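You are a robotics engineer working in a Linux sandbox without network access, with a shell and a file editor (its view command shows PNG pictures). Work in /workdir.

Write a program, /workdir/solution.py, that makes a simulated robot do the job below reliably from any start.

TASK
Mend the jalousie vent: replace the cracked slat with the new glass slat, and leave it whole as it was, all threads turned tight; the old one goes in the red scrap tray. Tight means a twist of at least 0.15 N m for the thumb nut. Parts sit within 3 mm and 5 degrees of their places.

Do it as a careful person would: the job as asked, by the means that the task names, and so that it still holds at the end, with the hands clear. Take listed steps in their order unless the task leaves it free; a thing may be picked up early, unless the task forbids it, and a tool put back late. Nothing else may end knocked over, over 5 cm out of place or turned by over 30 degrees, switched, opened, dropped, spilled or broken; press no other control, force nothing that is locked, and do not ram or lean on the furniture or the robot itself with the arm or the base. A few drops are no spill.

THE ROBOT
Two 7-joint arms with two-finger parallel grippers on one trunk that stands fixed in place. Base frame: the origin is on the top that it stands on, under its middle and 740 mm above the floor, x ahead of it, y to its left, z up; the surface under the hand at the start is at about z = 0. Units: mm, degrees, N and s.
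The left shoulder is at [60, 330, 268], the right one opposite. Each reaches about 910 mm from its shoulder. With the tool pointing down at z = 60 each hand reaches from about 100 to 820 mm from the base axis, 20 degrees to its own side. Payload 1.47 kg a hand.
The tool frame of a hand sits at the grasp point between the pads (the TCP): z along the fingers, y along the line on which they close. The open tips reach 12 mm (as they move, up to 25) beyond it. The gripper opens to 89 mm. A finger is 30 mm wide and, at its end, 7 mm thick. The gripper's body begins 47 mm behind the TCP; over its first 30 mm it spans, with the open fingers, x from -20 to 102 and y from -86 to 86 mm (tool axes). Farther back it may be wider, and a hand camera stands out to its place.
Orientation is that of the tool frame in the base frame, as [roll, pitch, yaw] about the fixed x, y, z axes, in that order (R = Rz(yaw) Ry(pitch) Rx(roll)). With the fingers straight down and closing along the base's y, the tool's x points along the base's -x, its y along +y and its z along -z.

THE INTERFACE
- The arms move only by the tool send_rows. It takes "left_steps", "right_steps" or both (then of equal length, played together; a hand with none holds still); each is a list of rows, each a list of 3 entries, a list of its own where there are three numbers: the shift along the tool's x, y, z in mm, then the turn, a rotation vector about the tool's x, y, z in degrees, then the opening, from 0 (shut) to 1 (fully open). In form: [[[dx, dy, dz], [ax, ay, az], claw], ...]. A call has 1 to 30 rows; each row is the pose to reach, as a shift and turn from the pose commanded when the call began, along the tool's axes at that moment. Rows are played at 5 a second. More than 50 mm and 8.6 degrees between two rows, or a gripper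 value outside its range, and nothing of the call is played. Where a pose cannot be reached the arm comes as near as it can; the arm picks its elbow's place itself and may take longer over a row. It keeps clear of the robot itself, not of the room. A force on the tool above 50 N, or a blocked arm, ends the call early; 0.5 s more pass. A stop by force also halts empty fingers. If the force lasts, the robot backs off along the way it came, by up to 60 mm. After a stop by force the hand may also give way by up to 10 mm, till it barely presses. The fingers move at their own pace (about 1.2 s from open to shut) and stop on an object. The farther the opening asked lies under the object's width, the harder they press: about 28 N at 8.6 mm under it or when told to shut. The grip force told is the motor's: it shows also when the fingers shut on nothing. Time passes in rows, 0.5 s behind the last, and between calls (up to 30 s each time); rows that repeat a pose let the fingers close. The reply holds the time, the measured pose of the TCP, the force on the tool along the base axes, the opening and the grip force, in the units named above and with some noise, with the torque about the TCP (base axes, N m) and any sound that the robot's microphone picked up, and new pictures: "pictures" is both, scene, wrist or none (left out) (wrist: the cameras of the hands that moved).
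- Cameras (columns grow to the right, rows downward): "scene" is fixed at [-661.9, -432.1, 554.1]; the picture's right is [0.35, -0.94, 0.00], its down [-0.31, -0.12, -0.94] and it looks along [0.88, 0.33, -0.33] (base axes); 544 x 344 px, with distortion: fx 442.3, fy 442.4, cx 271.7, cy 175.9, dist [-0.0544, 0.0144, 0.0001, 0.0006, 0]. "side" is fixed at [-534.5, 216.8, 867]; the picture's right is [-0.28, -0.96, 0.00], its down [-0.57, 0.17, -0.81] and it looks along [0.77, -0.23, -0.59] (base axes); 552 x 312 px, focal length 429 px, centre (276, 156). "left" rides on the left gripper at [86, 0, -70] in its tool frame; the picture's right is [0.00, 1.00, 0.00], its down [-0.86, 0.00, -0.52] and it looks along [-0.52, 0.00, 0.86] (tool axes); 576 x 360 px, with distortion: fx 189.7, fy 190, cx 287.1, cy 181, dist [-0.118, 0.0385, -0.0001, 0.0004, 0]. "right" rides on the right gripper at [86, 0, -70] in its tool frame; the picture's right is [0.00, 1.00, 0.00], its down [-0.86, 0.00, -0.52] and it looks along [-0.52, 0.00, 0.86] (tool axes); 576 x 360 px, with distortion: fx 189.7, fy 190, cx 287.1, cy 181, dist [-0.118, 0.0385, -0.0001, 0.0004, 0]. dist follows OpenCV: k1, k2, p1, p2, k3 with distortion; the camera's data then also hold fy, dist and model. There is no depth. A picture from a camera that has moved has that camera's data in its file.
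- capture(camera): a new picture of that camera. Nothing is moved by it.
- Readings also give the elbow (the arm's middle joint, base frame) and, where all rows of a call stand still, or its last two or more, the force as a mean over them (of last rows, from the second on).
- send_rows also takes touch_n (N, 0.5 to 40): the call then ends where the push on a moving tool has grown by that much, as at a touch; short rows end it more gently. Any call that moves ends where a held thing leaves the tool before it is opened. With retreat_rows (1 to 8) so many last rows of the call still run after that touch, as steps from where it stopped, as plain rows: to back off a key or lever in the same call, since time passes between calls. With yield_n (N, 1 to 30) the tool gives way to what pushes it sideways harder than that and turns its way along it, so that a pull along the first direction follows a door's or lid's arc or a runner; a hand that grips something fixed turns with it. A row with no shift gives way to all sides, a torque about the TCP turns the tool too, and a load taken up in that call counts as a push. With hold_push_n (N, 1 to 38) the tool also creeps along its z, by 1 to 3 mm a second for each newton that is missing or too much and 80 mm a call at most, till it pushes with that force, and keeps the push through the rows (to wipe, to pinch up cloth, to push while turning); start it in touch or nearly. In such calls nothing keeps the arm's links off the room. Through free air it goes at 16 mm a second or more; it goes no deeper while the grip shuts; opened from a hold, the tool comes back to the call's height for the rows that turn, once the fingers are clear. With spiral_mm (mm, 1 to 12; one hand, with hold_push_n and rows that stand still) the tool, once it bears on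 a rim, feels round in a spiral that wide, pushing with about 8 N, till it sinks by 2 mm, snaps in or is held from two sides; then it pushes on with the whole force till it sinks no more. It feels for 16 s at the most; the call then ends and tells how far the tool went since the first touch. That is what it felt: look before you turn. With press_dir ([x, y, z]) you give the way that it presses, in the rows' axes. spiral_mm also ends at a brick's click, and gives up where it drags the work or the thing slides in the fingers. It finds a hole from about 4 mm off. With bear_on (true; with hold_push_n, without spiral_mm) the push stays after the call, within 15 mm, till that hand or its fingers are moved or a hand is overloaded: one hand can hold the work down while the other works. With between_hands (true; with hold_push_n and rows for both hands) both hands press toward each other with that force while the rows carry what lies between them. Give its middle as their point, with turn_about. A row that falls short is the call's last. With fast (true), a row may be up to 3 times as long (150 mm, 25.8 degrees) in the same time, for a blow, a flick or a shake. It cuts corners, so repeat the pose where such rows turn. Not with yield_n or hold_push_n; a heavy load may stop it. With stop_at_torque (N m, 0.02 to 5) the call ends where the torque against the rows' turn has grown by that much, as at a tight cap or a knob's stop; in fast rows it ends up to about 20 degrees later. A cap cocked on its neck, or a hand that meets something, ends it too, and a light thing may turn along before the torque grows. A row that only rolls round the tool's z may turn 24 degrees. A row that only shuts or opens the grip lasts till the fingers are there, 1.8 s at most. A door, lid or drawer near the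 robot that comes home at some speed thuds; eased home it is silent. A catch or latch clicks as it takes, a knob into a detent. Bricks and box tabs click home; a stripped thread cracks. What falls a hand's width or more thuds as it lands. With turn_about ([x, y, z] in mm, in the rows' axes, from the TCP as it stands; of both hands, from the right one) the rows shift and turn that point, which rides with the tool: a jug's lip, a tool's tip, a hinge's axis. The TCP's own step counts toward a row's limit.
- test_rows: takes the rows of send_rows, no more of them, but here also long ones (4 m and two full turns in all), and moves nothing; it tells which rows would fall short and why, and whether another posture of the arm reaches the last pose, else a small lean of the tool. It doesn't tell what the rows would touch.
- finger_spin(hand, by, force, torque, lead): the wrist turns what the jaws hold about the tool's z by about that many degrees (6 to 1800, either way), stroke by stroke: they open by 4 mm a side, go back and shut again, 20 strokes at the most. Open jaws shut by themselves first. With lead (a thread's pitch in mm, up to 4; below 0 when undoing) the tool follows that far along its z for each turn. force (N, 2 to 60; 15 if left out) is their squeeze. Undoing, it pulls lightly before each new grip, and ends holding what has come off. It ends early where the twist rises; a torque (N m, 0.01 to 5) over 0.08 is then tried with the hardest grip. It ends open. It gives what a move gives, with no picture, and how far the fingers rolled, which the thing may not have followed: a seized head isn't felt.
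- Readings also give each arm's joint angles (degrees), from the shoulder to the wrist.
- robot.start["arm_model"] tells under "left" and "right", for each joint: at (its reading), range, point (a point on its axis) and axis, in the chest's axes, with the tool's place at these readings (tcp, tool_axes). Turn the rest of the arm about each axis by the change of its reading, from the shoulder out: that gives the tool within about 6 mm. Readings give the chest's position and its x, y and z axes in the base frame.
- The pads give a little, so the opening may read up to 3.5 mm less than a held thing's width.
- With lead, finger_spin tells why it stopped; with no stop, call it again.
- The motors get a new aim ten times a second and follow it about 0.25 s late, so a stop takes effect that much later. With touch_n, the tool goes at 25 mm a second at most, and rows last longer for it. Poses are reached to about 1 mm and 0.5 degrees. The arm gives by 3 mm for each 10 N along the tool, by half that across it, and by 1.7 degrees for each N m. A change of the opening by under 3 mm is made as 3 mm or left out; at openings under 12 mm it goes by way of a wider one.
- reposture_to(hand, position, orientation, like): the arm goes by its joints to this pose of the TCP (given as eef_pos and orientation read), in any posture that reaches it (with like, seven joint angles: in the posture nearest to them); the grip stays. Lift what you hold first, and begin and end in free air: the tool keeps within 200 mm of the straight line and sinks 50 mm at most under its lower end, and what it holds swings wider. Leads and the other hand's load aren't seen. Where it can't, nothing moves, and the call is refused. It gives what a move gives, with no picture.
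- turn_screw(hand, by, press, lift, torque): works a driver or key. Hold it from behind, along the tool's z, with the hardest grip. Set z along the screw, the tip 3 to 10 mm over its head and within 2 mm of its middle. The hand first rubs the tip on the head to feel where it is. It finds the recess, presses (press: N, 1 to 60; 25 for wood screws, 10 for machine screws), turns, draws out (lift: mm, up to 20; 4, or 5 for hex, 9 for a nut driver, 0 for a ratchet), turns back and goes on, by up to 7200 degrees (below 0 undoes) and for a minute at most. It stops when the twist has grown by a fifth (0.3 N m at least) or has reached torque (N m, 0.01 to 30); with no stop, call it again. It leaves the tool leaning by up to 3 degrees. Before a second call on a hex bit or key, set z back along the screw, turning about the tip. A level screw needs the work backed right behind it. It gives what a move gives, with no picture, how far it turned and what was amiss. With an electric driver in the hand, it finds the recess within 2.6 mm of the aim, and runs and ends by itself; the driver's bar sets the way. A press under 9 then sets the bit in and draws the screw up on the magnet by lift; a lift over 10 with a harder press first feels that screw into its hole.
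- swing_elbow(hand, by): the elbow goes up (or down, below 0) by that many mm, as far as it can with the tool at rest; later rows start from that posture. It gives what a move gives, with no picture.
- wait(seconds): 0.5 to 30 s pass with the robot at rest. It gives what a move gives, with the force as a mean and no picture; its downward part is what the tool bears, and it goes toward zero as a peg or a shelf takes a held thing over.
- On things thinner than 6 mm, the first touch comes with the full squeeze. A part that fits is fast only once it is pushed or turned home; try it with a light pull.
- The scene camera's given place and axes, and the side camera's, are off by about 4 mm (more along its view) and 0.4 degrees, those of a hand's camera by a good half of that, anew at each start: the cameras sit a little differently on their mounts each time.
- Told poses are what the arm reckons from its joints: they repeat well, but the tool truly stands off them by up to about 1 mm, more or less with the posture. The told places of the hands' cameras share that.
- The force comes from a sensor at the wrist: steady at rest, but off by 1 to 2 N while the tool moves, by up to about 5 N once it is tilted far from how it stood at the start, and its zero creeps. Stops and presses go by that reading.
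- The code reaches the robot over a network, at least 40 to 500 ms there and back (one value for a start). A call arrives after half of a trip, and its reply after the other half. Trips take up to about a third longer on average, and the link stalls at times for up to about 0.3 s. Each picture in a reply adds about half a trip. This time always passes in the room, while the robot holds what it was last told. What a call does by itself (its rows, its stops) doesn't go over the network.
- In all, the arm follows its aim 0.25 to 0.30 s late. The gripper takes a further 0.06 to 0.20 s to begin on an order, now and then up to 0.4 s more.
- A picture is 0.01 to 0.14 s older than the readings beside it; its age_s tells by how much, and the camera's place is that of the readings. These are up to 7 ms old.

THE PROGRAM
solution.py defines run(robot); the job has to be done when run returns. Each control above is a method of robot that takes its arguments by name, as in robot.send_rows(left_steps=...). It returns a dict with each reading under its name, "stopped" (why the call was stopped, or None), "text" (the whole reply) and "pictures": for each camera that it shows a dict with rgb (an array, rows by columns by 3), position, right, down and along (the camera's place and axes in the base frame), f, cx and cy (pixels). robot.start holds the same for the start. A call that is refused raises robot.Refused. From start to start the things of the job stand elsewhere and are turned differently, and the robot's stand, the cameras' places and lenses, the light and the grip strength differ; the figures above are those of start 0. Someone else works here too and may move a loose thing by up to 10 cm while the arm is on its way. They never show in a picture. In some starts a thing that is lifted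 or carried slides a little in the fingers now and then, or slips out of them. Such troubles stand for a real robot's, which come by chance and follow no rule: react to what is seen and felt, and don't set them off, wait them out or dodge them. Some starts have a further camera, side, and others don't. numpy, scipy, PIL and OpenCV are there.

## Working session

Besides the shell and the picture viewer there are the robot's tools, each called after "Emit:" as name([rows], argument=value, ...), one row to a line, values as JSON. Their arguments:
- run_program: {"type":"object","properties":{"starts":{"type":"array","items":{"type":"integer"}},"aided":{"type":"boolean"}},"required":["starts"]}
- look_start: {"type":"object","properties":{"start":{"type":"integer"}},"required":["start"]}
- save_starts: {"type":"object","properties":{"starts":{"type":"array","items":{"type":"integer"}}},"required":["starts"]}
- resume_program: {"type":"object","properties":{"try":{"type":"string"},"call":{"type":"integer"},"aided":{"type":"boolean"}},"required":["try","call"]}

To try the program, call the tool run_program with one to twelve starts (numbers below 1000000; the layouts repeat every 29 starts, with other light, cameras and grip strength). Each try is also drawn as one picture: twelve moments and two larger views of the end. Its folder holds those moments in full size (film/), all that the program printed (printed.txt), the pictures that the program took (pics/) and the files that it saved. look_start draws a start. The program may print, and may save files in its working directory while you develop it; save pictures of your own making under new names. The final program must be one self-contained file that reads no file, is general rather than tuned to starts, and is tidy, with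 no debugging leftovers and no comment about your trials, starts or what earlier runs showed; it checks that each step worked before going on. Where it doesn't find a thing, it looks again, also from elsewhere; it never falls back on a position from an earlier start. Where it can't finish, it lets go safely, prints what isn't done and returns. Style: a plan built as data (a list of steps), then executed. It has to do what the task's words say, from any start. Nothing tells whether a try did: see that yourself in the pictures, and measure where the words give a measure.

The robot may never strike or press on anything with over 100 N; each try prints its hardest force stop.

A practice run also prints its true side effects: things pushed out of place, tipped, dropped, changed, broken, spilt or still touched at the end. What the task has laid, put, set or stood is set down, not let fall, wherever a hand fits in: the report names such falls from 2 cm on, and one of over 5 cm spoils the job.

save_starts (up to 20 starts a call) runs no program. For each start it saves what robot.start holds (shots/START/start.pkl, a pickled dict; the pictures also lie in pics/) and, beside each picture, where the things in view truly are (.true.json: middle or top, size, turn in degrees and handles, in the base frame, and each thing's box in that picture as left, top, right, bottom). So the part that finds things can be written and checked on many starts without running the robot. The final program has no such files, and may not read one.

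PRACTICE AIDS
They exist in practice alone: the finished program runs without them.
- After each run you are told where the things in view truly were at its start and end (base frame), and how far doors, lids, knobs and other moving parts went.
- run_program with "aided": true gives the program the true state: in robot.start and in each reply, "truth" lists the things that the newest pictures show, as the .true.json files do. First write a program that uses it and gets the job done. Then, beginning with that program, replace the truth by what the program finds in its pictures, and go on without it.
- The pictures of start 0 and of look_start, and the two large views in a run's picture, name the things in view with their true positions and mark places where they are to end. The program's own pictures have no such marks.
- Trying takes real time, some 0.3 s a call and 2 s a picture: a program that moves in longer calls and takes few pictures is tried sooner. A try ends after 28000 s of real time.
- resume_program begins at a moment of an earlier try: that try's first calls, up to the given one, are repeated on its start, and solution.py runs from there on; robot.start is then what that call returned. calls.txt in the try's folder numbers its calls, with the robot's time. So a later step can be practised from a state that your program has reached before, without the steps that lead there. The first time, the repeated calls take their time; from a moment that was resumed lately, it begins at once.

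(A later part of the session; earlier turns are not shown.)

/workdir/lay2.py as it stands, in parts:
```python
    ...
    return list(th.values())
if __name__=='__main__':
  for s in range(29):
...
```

View /workdir/view/s0_scene.png

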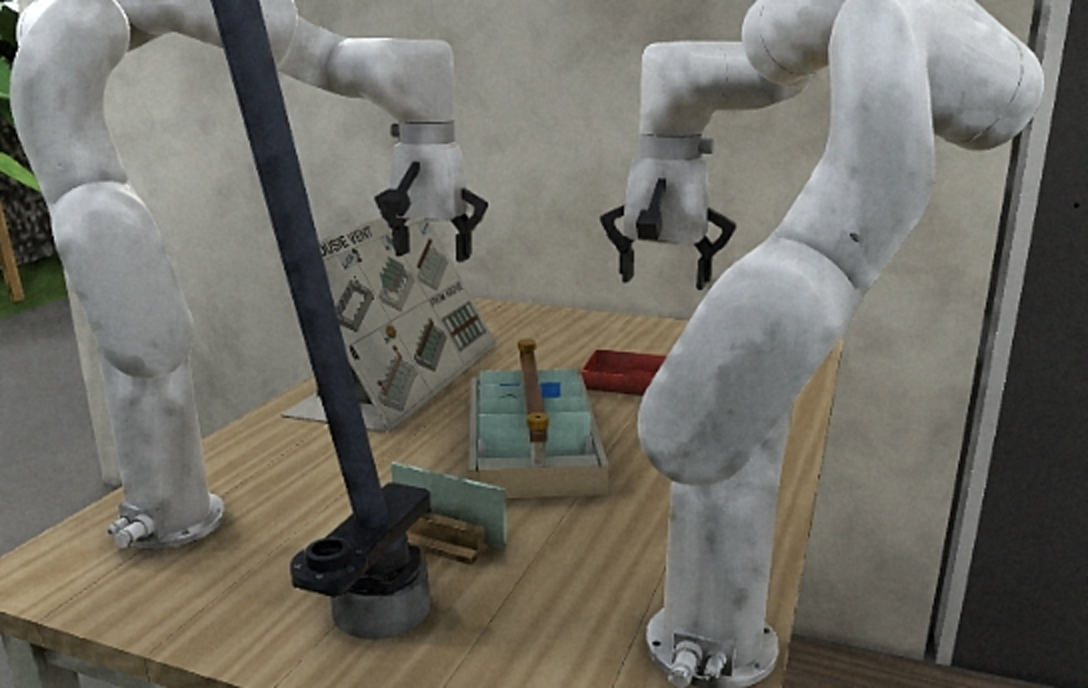

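View /workdir/view/s0_side.png

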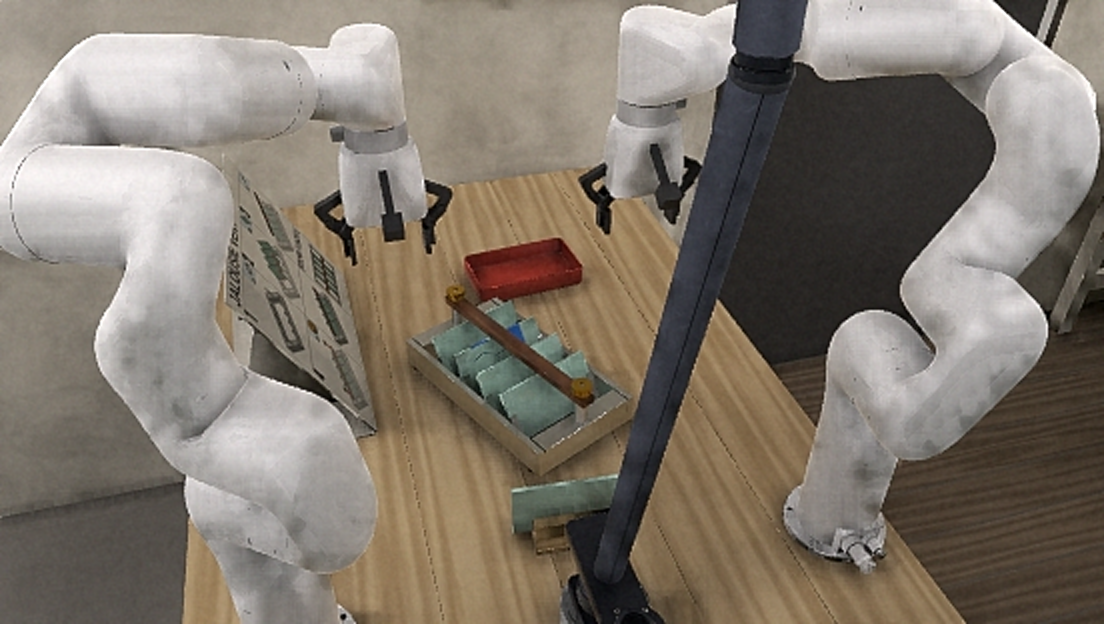

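View /workdir/view/s0_right.png

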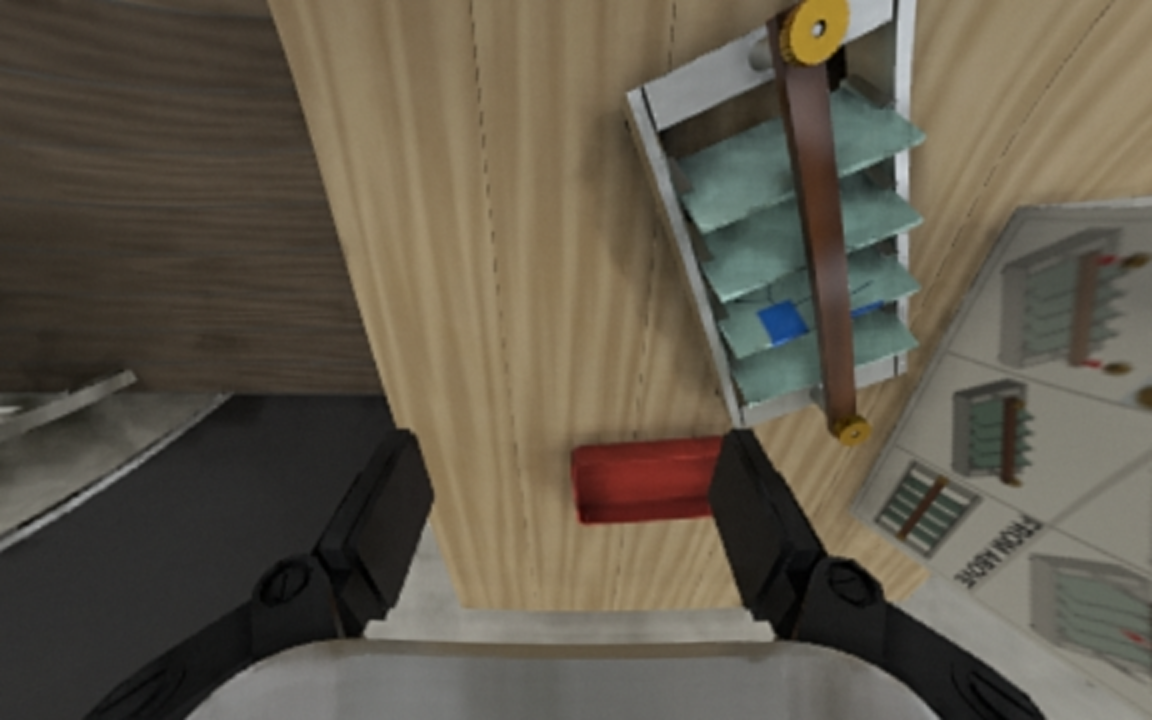

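View /workdir/view/s0_left.png

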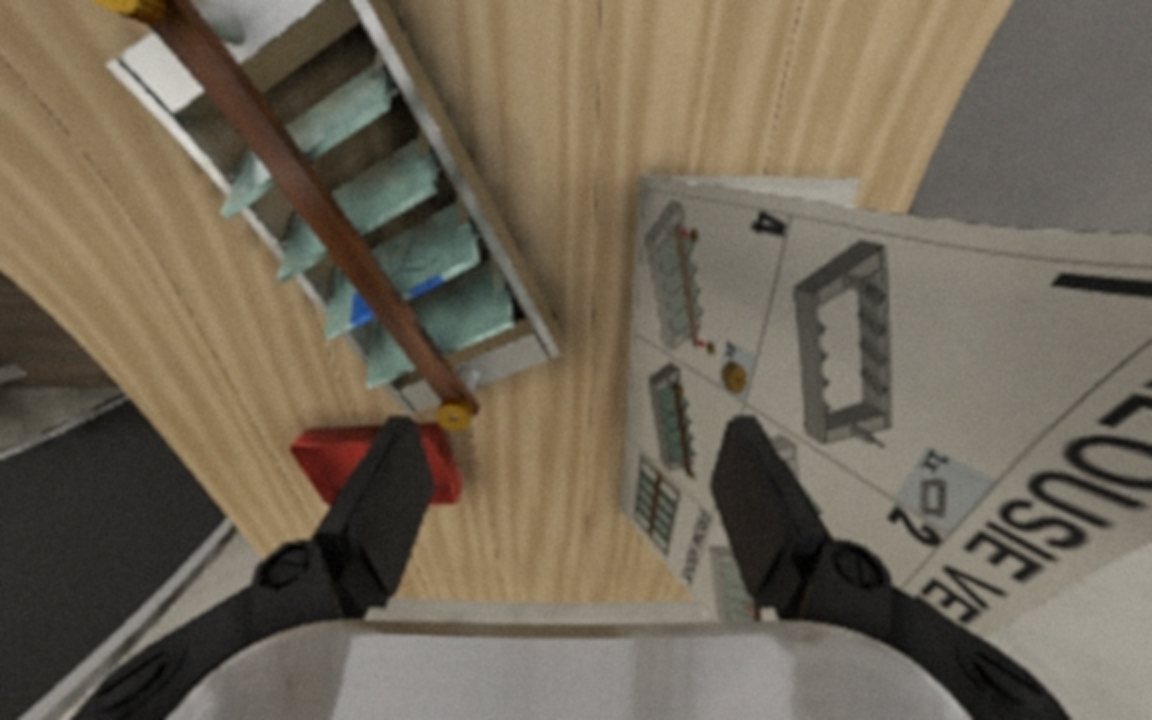

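```bash
cd /workdir; python3 -c "
import pickle,cv2,numpy as np
for c in ['side','scene','left','right']:
 for k in range(3):
  ims=[]
  for s in range(k*12,k*12+12):
    if s<29:
      st=pickle.load(open(f'shots/{s}/start.pkl','rb'))
      im=st['pictures'][c]['rgb'][:,:,::-1].copy()
      im=cv2.resize(im,(560,340))
      cv2.putText(im,str(s),(5,25),0,0.9,(0,255,255),2)
    else: im=np.zeros((340,560,3),np.uint8)
    ims.append(im)
  g=np.vstack([np.hstack(ims[i*3:i*3+3]) for i in range(4)])
  cv2.imwrite(f'view/m_{c}_{k}.png',g)
"
```

```text
(no output)
```

View /workdir/view/m_side_0.png

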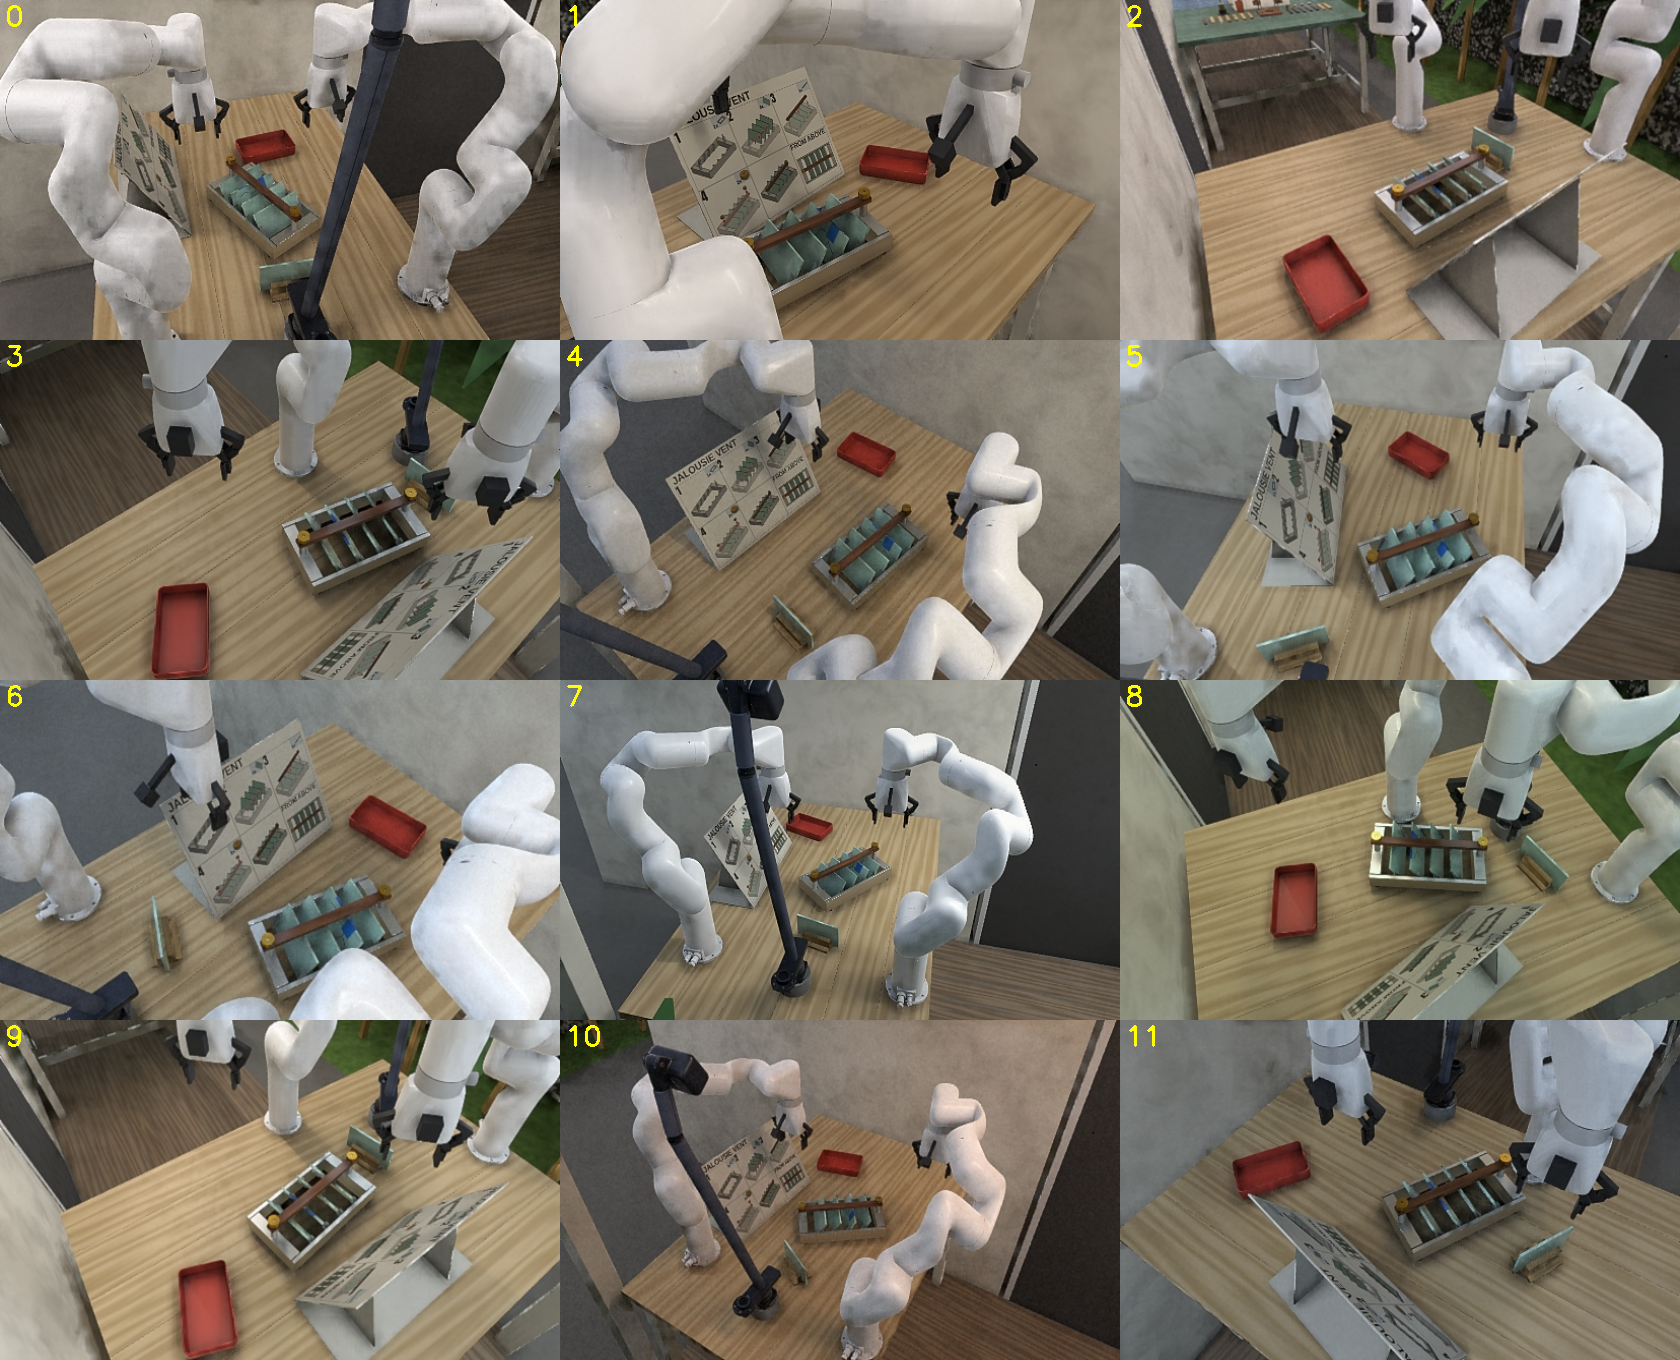

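View /workdir/view/m_scene_1.png

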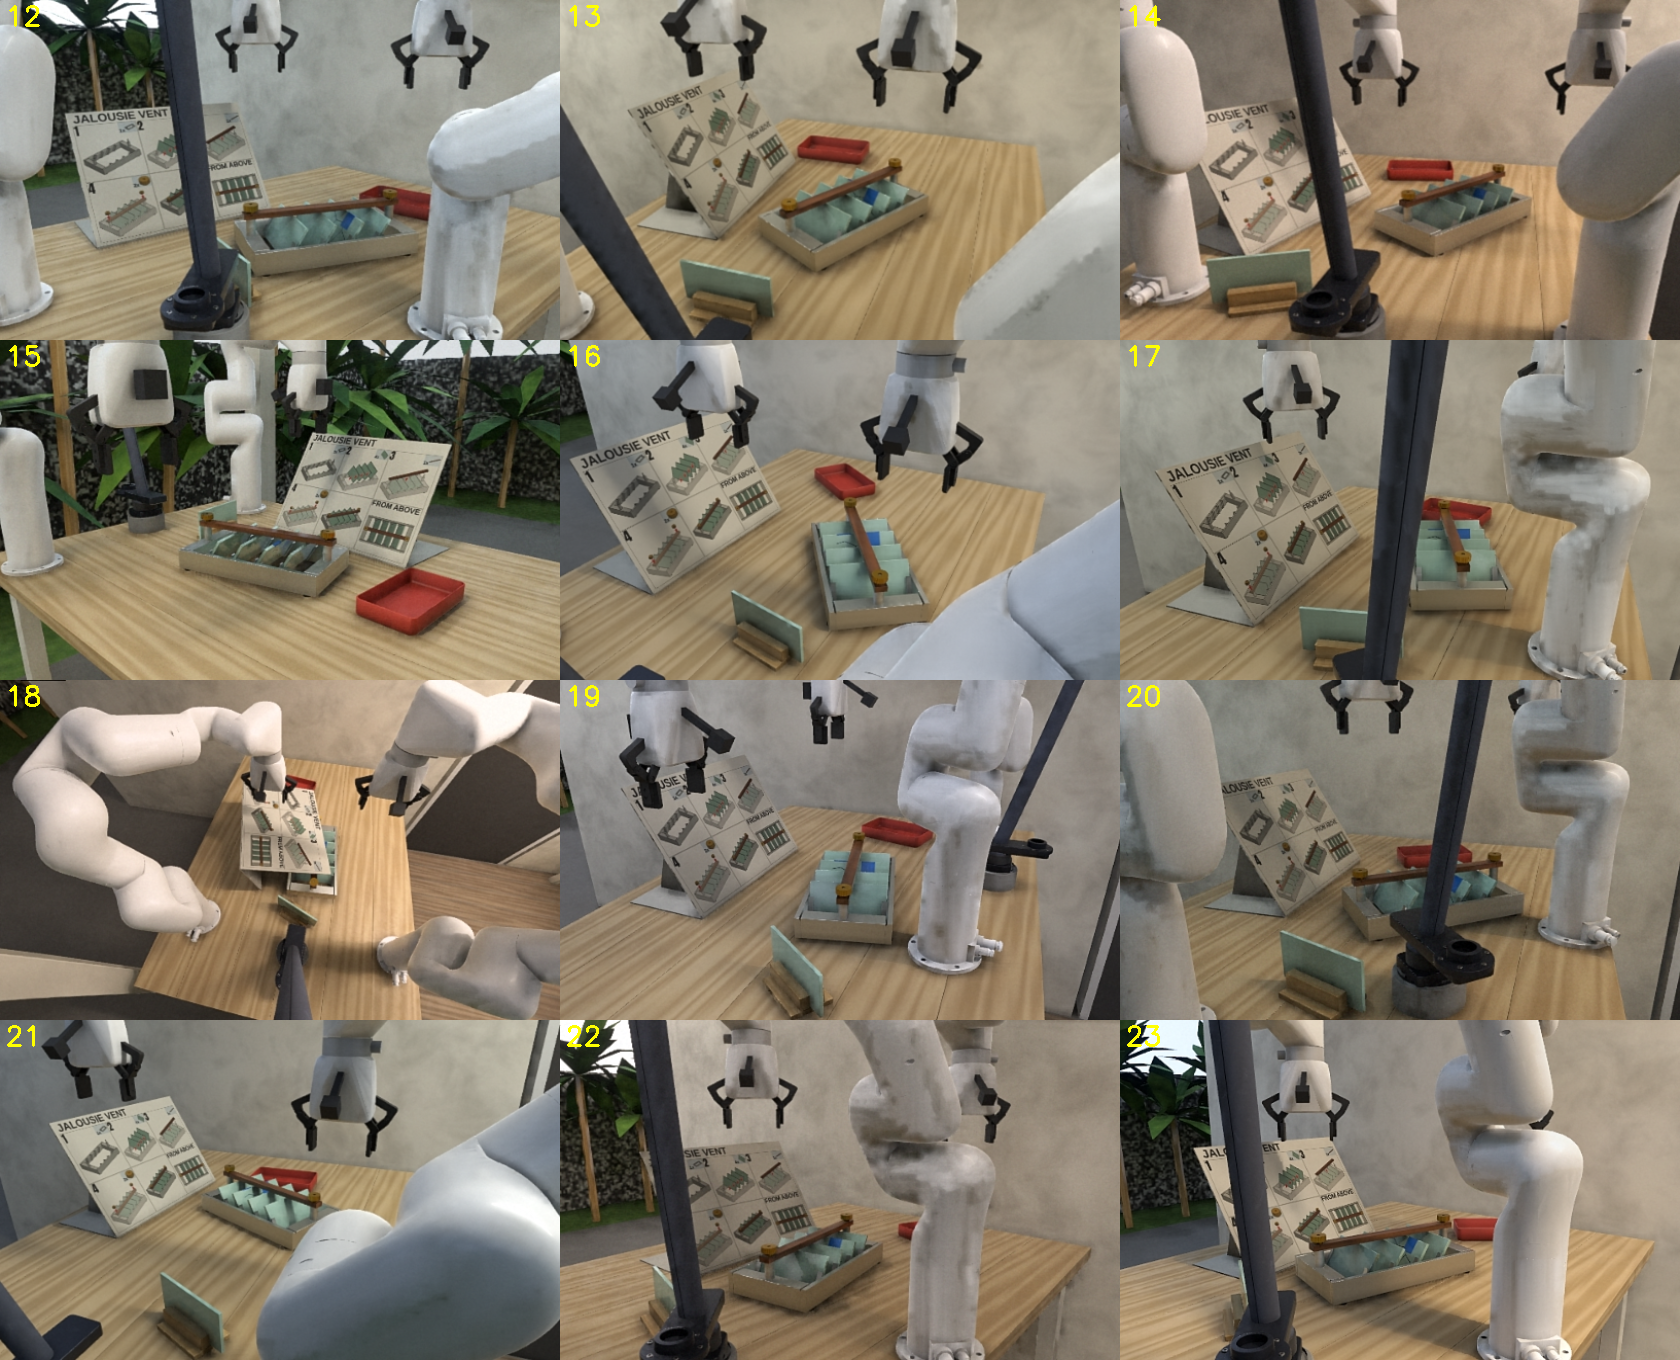

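View /workdir/view/m_right_0.png

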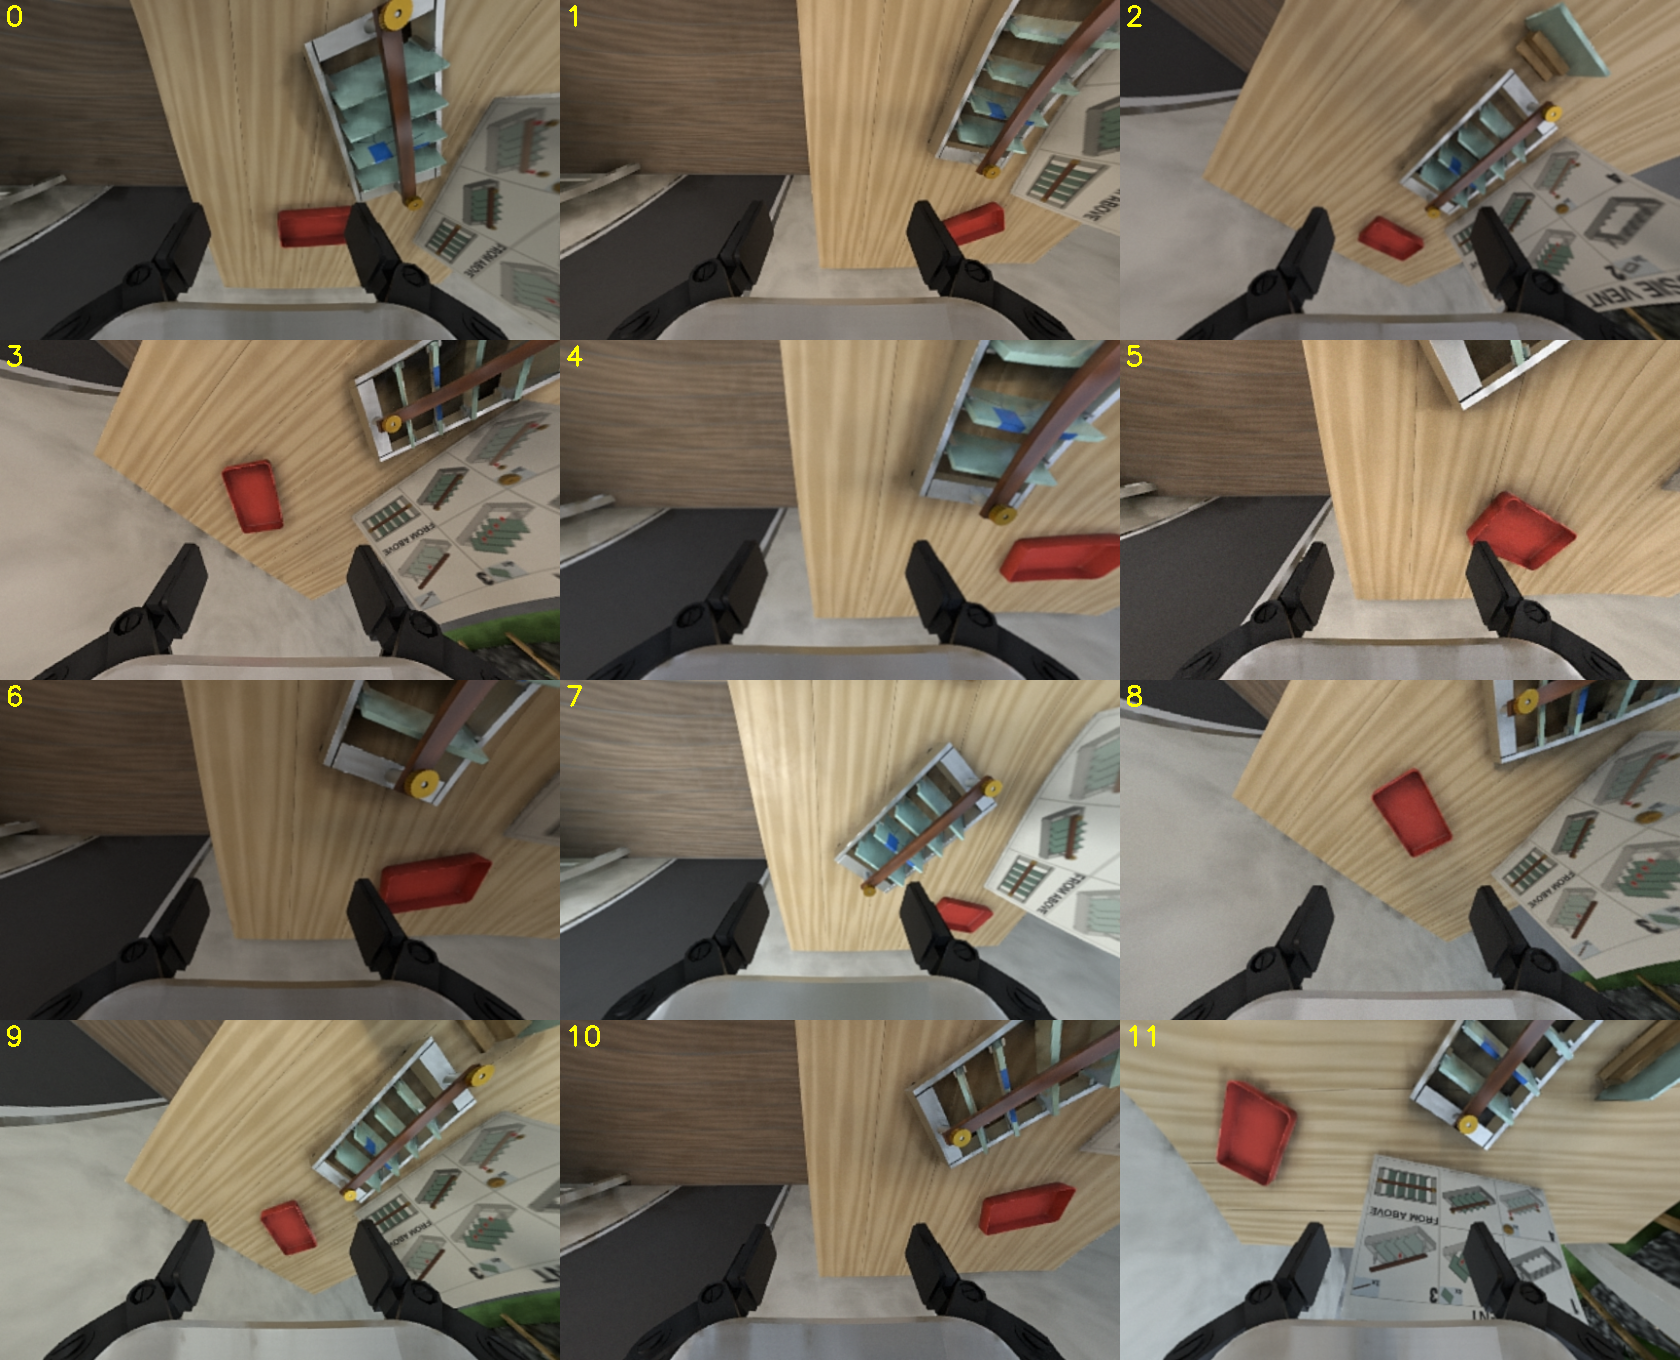

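```bash
cd /workdir; mkdir -p dev; cat > dev/lib0.py <<'E'
import math, time, pickle
import numpy as np, cv2
from scipy.spatial.transform import Rotation as Rot

def rz(a): return Rot.from_euler('z',a,degrees=True).as_matrix()
def ry(a): return Rot.from_euler('y',a,degrees=True).as_matrix()
def rx(a): return Rot.from_euler('x',a,degrees=True).as_matrix()
def down(yaw): return rz(yaw)@np.diag([1.,-1,-1])
class B:
    def __init__(s,robot):
        s.r=robot; s.last=dict(robot.start); s.grip={h:min(1,s.last[h+'_finger_gap']/89) for h in('left','right')}; s.log=[]; s.n=0
    def pose(s,h):
        return np.array(s.last[h+'_eef_pos'],float),Rot.from_euler('xyz',s.last[h+'_orientation'],degrees=True).as_matrix()
    def upd(s,rep,tag=''):
        s.last.update(rep); return rep
    def show(s,h,tag=''):
        l=s.last
        print(tag,'t',l['time_s'],l[h+'_eef_pos'],l[h+'_orientation'],'F',l[h+'_wrist_force'],'M',l[h+'_moment'],'gap',l[h+'_finger_gap'],l[h+'_grip_force'],'J',l[h+'_joint angles'],'STOP' if l.get('stopped') else '',l.get('stopped') or '')
    def rows(s,h,p,R=None,g=None,step=30,astep=8,hold=0):
        p0,R0=s.pose(h)
        if R is None: R=R0
        if g is None: g=s.grip[h]
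        d=R0.T@(np.array(p,float)-p0); w=Rot.from_matrix(R0.T@R).as_rotvec(degrees=True)
        n=max(1,math.ceil(np.linalg.norm(d)/step),math.ceil(np.linalg.norm(w)/astep))
        n=min(n,30-hold)
        rows=[[list(map(float,d*k/n)),list(map(float,w*k/n)),float(g)] for k in range(1,n+1)]
        return rows+[rows[-1]]*hold
    def go(s,h,p,R=None,g=None,step=30,astep=8,hold=0,tag='',**kw):
        rows=s.rows(h,p,R,g,step,astep,hold)
        if g is not None: s.grip[h]=g
        rep=s.upd(s.r.send_rows(**{h+'_steps':rows},**kw)); s.show(h,tag); return rep
    def setgrip(s,h,g,n=1):
        s.grip[h]=g
        rep=s.upd(s.r.send_rows(**{h+'_steps':[[[0,0,0],[0,0,0],float(g)]]*n})); s.show(h,'grip'); return rep
    def snap(s,cam,tag=''):
        rep=s.r.capture(camera=cam); p=rep['pictures'][cam]
        s.log.append(dict(tag=tag,cam=cam,pic=p,truth=rep.get('truth'),read={k:v for k,v in s.last.items() if k.startswith(('left','right','time'))}))
        pickle.dump(s.log,open('log.pkl','wb'))
        return rep
def T(robot,name):
    return [t for t in robot.start['truth'] if t['name']==name]
E
cat > dev/e1.py <<'E'
def run(robot):
    import os
    print(os.getcwd(), os.path.exists('/workdir/dev/lib0.py'))
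    print([m for m in dir(robot) if not m.startswith('_')])
    b=B(robot); h='right'
    tr=robot.start['truth']
    print(type(tr), str(tr)[:300])
    c=np.array([419,-4,0.]); F=rz(24.4)
    P=lambda u,v,z:c+F@np.array([u,v,z])
    rep=b.go('left',[330,260,400],None)
    print(rep['text']); print([k for k in rep])
    rep=b.go(h,P(0,0,230),down(24.4+90)); r=b.snap(h,'a'); print(r['text'],[k for k in r])
    print(robot.test_rows(right_steps=[[[0,0,10],[0,0,0],1],[[0,-700,10],[0,0,0],1]]))
    b.go(h,P(0,0,150),down(24.4+90)); b.snap(h,'b')
    b.go(h,P(-145,0,135),down(24.4+90)); b.snap(h,'c')
    b.go(h,P(-145,0,135),down(24.4)); b.snap(h,'d')
    b.go(h,P(-145,0,135),down(24.4-90)); b.snap(h,'e')
    b.go(h,P(0,0,150),down(24.4-90)); b.snap(h,'f')
    b.go(h,P(-145,-20,150),down(24.4-90)@ry(-30)); b.snap(h,'g')
    b.go(h,P(30,-60,150),down(24.4-90)@ry(30)); b.snap(h,'h')
    b.go(h,P(30,30,150),down(24.4-90)@ry(30)); b.snap(h,'i')
    b.go(h,[145,-6,200],down(-5)); b.snap(h,'j')
    b.go(h,[145,-6,130],down(85)); b.snap(h,'k')
E
cat dev/lib0.py dev/e1.py > solution.py
```

```text
(no output)
```

Emit:
run_program(starts=[0], aided=true)

```text
start 0: the program ran to its end; ended at 31 s after 24 calls; force stops 0; side effects: none; picture: runs/003_start0/film.png
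truly, at the start (base frame, mm): jalousie frame middle [419.0, -4.0, 53.0], turned 24.0 degrees; glass slat middle [345.0, -37.0, 44.0], turned 24.0 degrees; glass slat middle [395.0, -14.0, 44.0], turned 24.0 degrees; glass slat middle [145.0, -6.0, 48.0], turned -5.0 degrees; glass slat middle [496.0, 31.0, 44.0], turned 24.0 degrees; keeper bar middle [419.0, -4.0, 87.0], turned 24.0 degrees; thumb nut middle [287.0, -64.0, 100.0], turned 24.0 degrees; thumb nut middle [551.0, 56.0, 100.0], turned 24.0 degrees; cracked slat middle [445.0, 9.0, 44.0], turned 24.0 degrees; red scrap tray top [708.0, -91.0, 4.0], turned 5.0 degrees; leaflet middle [590.0, 310.0, 133.0], turned 1.0 degrees; scrap tray middle [708.0, -91.0, 18.0], turned 5.0 degrees; slat holder middle [145.0, -6.0, 17.0], turned -5.0 degrees
truly, at the end (base frame, mm): jalousie frame middle [419.0, -4.0, 53.0], turned 24.0 degrees; glass slat middle [345.0, -37.0, 44.0], turned 24.0 degrees; glass slat middle [395.0, -14.0, 44.0], turned 24.0 degrees; glass slat middle [145.0, -6.0, 48.0], turned -5.0 degrees; glass slat middle [496.0, 31.0, 44.0], turned 24.0 degrees; keeper bar middle [419.0, -4.0, 87.0], turned 24.0 degrees; thumb nut middle [287.0, -64.0, 100.0], turned 24.0 degrees; thumb nut middle [551.0, 56.0, 100.0], turned 24.0 degrees; cracked slat middle [445.0, 9.0, 44.0], turned 24.0 degrees; red scrap tray top [708.0, -91.0, 4.0], turned 5.0 degrees; slat holder middle [145.0, -6.0, 17.0], turned -5.0 degrees; leaflet middle [590.0, 310.0, 133.0], turned 1.0 degrees
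.0, 'tilt': 0, 'foot_top_z': [81.0, 93.0]}, {'name': 'thumb nut', 'centre': [287.0, -64.0, 100.0], 'size': [28.0, 28.0, 16.0], 'yaw': 24.0, 'tilt': 0, 'foot_top_z': [92.0, 108.0]}, {'name': 'thumb nut', 'centre': [551.0, 56.0, 100.0], 'size': [28.0, 28.0, 16.0], 'yaw': 24.0, 'tilt': 0, 'foot_top_z': [92.0, 108.0]}, {'name': 'cracked slat', 'centre': [445.0, 9.0, 44.0], 'size': [6.0, 150.0, 75.0], 'yaw': 24.0, 'tilt': 31, 'foot_top_z': [11.0, 78.0]}, {'name': 'red scrap tray', 'top': [708.0, -91.0, 4.0], 'size': [104.0, 180.0], 'yaw': 5.0}, {'name': 'slat holder', 'centre': [145.0, -6.0, 17.0], 'size': [70.0, 100.0, 34.0], 'yaw': -5.0, 'tilt': 0, 'foot_top_z': [0.0, 34.0]}, {'name': 'scrap tray', 'centre': [708.0, -91.0, 18.0], 'size': [115.0, 190.0, 35.0], 'yaw': 5.0, 'tilt': 0, 'foot_top_z': [0.0, 35.0]}, {'name': 'leaflet', 'centre': [590.0, 310.0, 133.0], 'size': [420.0, 193.0, 265.0], 'yaw': 1.0, 'tilt': 0, 'foot_top_z': [0.0, 265.0]}], 'pictures': {}}
 t 6.4 [419.6, -3.9, 149.7] [179.8, 0.1, 114.1] F [0.0, -0.3, 0.1] M [0.04, -0.01, 0.0] gap 88.9 0.0 J [84.5, 11.1, -43.8, 120.7, 9.7, 51.5, -78.9]  
 t 8.4 [286.6, -64.9, 135.0] [179.9, -0.1, 114.5] F [0.2, -0.1, 0.2] M [0.0, 0.03, 0.0] gap 88.9 0.0 J [84.8, -18.7, -35.4, 149.2, -14.7, 47.1, -53.6]  
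 t 11.8 [287.3, -63.9, 134.5] [-179.8, 0.0, 24.3] F [0.1, -0.1, 0.1] M [0.02, 0.02, 0.0] gap 88.9 0.0 J [70.3, -16.2, -21.0, 149.3, -7.8, 46.0, 31.2]  
 t 15.2 [287.1, -62.9, 135.4] [179.8, -0.3, -65.6] F [0.3, -0.2, 0.2] M [0.02, 0.04, 0.0] gap 88.9 0.1 J [60.2, -15.0, -10.5, 148.8, -4.0, 46.4, 118.4]  
 t 17.2 [419.2, -4.2, 150.4] [-180.0, 0.1, -65.4] F [0.3, 0.0, 0.2] M [0.0, 0.04, 0.0] gap 88.9 0.1 J [55.7, 8.2, -13.9, 120.7, 2.7, 51.3, 105.7]  
 t 19.4 [294.2, -81.7, 148.9] [-179.7, 30.0, -65.4] F [-0.9, 0.7, -0.7] M [-0.04, -0.09, -0.04] gap 88.9 0.1 J [55.0, -22.5, -23.3, 155.9, 30.7, 44.2, 76.3]  
 t 22.1 [472.2, -46.7, 150.5] [-179.9, -30.0, -65.9] F [1.5, -0.8, 0.2] M [0.12, 0.22, -0.07] gap 88.9 0.1 J [53.8, 18.8, -8.6, 108.1, -27.3, 67.4, 125.1]  
 t 23.9 [432.6, 35.7, 149.7] [179.6, -30.0, -65.2] F [1.4, -0.8, 0.4] M [0.14, 0.19, -0.06] gap 88.9 0.1 J [59.1, 26.0, -4.8, 96.8, -24.3, 74.9, 129.9]  
 t 27.0 [144.9, -6.9, 199.7] [-179.7, -0.2, -4.9] F [0.3, -0.1, -0.1] M [0.01, 0.05, 0.0] gap 88.9 0.1 J [73.0, -25.2, 2.2, 146.1, 0.9, 58.7, 79.4]  
 t 30.6 [145.2, -5.4, 130.1] [-179.9, -0.1, 84.9] F [0.2, -0.2, 0.3] M [0.02, 0.04, 0.0] gap 88.9 0.2 J [86.5, -17.9, -11.4, 152.3, -4.8, 45.3, -5.8]
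```

```bash
cd /workdir; ls -R runs/003_start0 | head -60; cut -c1-900 runs/003_start0/printed.txt | head -70; cat runs/003_start0/calls.txt | head -8
```

```text
runs/003_start0:
calls.txt
film
film.png
log.pkl
pics
printed.txt
solution.py

runs/003_start0/film:
00_0s.png
01_5s.png
02_5s.png
03_12s.png
04_12s.png
05_17s.png
06_17s.png
07_22s.png
08_22s.png
09_31s.png
10_31s.png
11_31s.png

runs/003_start0/pics:
000_left.json
000_left.png
000_right.json
000_right.png
000_scene.json
000_scene.png
000_side.json
000_side.png
003_right.json
003_right.png
007_right.json
007_right.png
009_right.json
009_right.png
012_right.json
012_right.png
014_right.json
014_right.png
017_right.json
017_right.png
019_right.json
019_right.png
021_right.json
021_right.png
024_right.json
024_right.png
026_right.json
026_right.png
029_right.json
029_right.png
/workdir/runs/003_start0 True
['Refused', 'start']
<class 'list'> [{'name': 'jalousie frame', 'centre': [419.0, -4.0, 53.0], 'size': [320.0, 180.0, 106.0], 'yaw': 24.0, 'tilt': 0, 'foot_top_z': [0.0, 107.0]}, {'name': 'glass slat', 'centre': [345.0, -37.0, 44.0], 'size': [6.0, 150.0, 75.0], 'yaw': 24.0, 'tilt': 31, 'foot_top_z': [11.0, 78.0]}, {'name': 'glass slat
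 t 2.1 [329.7, 260.0, 399.9] [180.0, 0.1, 180.0] F [0.1, 0.3, 0.1] M [-0.05, 0.02, 0.0] gap 88.9 0.1 J [35.9, -37.7, -12.9, 120.4, -8.0, 96.5, -155.3]  
time_s: 2.1
left_eef_pos: [329.7, 260.0, 399.9]
left_orientation: [180.0, 0.1, 180.0]
left_wrist_force: [0.1, 0.3, 0.1]
left_moment: [-0.05, 0.02, 0.0]
left_finger_gap: 88.9
left_grip_force: 0.1
left_joint angles: [35.9, -37.7, -12.9, 120.4, -8.0, 96.5, -155.3]
left_elbow: [-46.2, 421.0, 531.0]
right_eef_pos: [424.1, -185.0, 268.6]
right_orientation: [180.0, 0.1, -179.9]
right_wrist_force: [0.1, -0.1, 0.0]
right_moment: [0.01, 0.01, 0.0]
right_finger_gap: 88.9
right_grip_force: 0.0
right_joint angles: [81.5, -27.8, -50.4, 126.1, -22.0, 73.6, -139.1]
right_elbow: [84.0, -442.0, 542.9]
left joints allow a turn about the tool's z of: [100.0, -360.0]
chest position: [-0.1, 0.1, 267.9]
chest axes: [[1.0, 0.0, 0.0], [0.0, 1.0, 0.0], [0.0, 0.0, 1.0]]
['stopped', 'text', 'time_s', 'left_eef_pos', 'left_orientation', 'left_wrist_force', 'left_moment', 'left_finger_gap', 'left_grip_force', 'left_joint angles', 'left_elbow', 'right_eef_pos', 'right_orientation', 'right_wrist_force', 'right_moment', 'right_finger_gap', 'right_grip_force', 'right_joint angles', 'right_elbow', "left joints allow a turn about the tool's z of", 'chest position', 'chest axes', 'truth', 'pictures']
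 t 4.6 [418.7, -3.6, 230.2] [-179.7, 0.1, 114.5] F [0.4, -0.4, 0.0] M [0.05, 0.06, 0.01] gap 88.9 0.0 J [83.0, 4.2, -41.8, 112.8, 3.1, 64.5, -74.5]  
taken ['stopped', 'text', 'taken', 'truth', 'pictures']
{'stopped': None, 'text': 'every row is in reach', 'every row is in reach': '', 'truth': [{'name': 'jalousie frame', 'centre': [419.0, -4.0, 53.0], 'size': [320.0, 180.0, 106.0], 'yaw': 24.0, 'tilt': 0, 'foot_top_z': [0.0, 107.0]}, {'name': 'glass slat', 'centre': [345.0, -37.0, 44.0], 'size': [6.0, 150.0, 75.0], 'yaw': 24.0, 'tilt': 31, 'foot_top_z': [11.0, 78.0]}, {'name': 'glass slat', 'centre': [395.0, -14.0, 44.0], 'size': [6.0, 150.0, 75.0], 'yaw': 24.0, 'tilt': 31, 'foot_top_z': [11.0, 78.0]}, {'name': 'glass slat', 'centre': [145.0, -6.0, 48.0], 'size': [6.0, 150.0, 75.0], 'yaw': -5.0, 'tilt': 0, 'foot_top_z': [10.0, 85.0]}, {'name': 'glass slat', 'centre': [496.0, 31.0, 44.0], 'size': [6.0, 150.0, 75.0], 'yaw': 24.0, 'tilt': 31, 'foot_top_z': [11.0, 78.0]}, {'name': 'keeper bar', 'centre': [419.0, -4.0, 87.0], 'size': [320.0, 22.0, 12.0], 'yaw': 24.0, 'tilt': 0, 'foot_top_z': [8
 t 6.4 [419.6, -3.9, 149.7] [179.8, 0.1, 114.1] F [0.0, -0.3, 0.1] M [0.04, -0.01, 0.0] gap 88.9 0.0 J [84.5, 11.1, -43.8, 120.7, 9.7, 51.5, -78.9]  
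 t 8.4 [286.6, -64.9, 135.0] [179.9, -0.1, 114.5] F [0.2, -0.1, 0.2] M [0.0, 0.03, 0.0] gap 88.9 0.0 J [84.8, -18.7, -35.4, 149.2, -14.7, 47.1, -53.6]  
 t 11.8 [287.3, -63.9, 134.5] [-179.8, 0.0, 24.3] F [0.1, -0.1, 0.1] M [0.02, 0.02, 0.0] gap 88.9 0.0 J [70.3, -16.2, -21.0, 149.3, -7.8, 46.0, 31.2]  
 t 15.2 [287.1, -62.9, 135.4] [179.8, -0.3, -65.6] F [0.3, -0.2, 0.2] M [0.02, 0.04, 0.0] gap 88.9 0.1 J [60.2, -15.0, -10.5, 148.8, -4.0, 46.4, 118.4]  
 t 17.2 [419.2, -4.2, 150.4] [-180.0, 0.1, -65.4] F [0.3, 0.0, 0.2] M [0.0, 0.04, 0.0] gap 88.9 0.1 J [55.7, 8.2, -13.9, 120.7, 2.7, 51.3, 105.7]  
 t 19.4 [294.2, -81.7, 148.9] [-179.7, 30.0, -65.4] F [-0.9, 0.7, -0.7] M [-0.04, -0.09, -0.04] gap 88.9 0.1 J [55.0, -22.5, -23.3, 155.9, 30.7, 44.2, 76.3]  
 t 22.1 [472.2, -46.7, 150.5] [-179.9, -30.0, -65.9] F [1.5, -0.8, 0.2] M [0.12, 0.22, -0.07] gap 88.9 0.1 J [53.8, 18.8, -8.6, 108.1, -27.3, 67.4, 125.1]  
 t 23.9 [432.6, 35.7, 149.7] [179.6, -30.0, -65.2] F [1.4, -0.8, 0.4] M [0.14, 0.19, -0.06] gap 88.9 0.1 J [59.1, 26.0, -4.8, 96.8, -24.3, 74.9, 129.9]  
 t 27.0 [144.9, -6.9, 199.7] [-179.7, -0.2, -4.9] F [0.3, -0.1, -0.1] M [0.01, 0.05, 0.0] gap 88.9 0.1 J [73.0, -25.2, 2.2, 146.1, 0.9, 58.7, 79.4]  
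 t 30.6 [145.2, -5.4, 130.1] [-179.9, -0.1, 84.9] F [0.2, -0.2, 0.3] M [0.02, 0.04, 0.0] gap 88.9 0.2 J [86.5, -17.9, -11.4, 152.3, -4.8, 45.3, -5.8]  
1 2.1 s send_rows
2 4.6 s send_rows
3 4.8 s capture
4 5.1 s test_rows
5 6.4 s send_rows
6 6.6 s capture
7 8.4 s send_rows
8 8.6 s capture
```

```bash
cd /workdir; cat > dev/mont.py <<'E'
import sys,pickle,cv2,numpy as np
def mont(ims,cols,out,labels=None):
    ims=[i.copy() for i in ims]
    if labels:
        for i,l in zip(ims,labels): cv2.putText(i,str(l),(5,22),0,0.7,(0,255,255),2)
    H=max(i.shape[0] for i in ims);W=max(i.shape[1] for i in ims)
    ims=[cv2.copyMakeBorder(i,0,H-i.shape[0],0,W-i.shape[1],0) for i in ims]
    while len(ims)%cols: ims.append(np.zeros_like(ims[0]))
    cv2.imwrite(out,np.vstack([np.hstack(ims[i:i+cols]) for i in range(0,len(ims),cols)]))
if __name__=='__main__':
    L=pickle.load(open(sys.argv[1]+'/log.pkl','rb'))
    sc=float(sys.argv[2]); cols=int(sys.argv[3]); sel=sys.argv[4:]
    L=[l for l in L if not sel or l['tag'] in sel]
    mont([cv2.resize(l['pic']['rgb'][:,:,::-1],None,fx=sc,fy=sc,interpolation=cv2.INTER_CUBIC) for l in L],cols,'view/m.png',[l['tag'] for l in L])
E
python3 dev/mont.py runs/003_start0 1.5 2 a b c d e f; cp view/m.png view/m1.png;  python3 dev/mont.py runs/003_start0 1.5 2 g h i j k
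```

```text
(no output)
```

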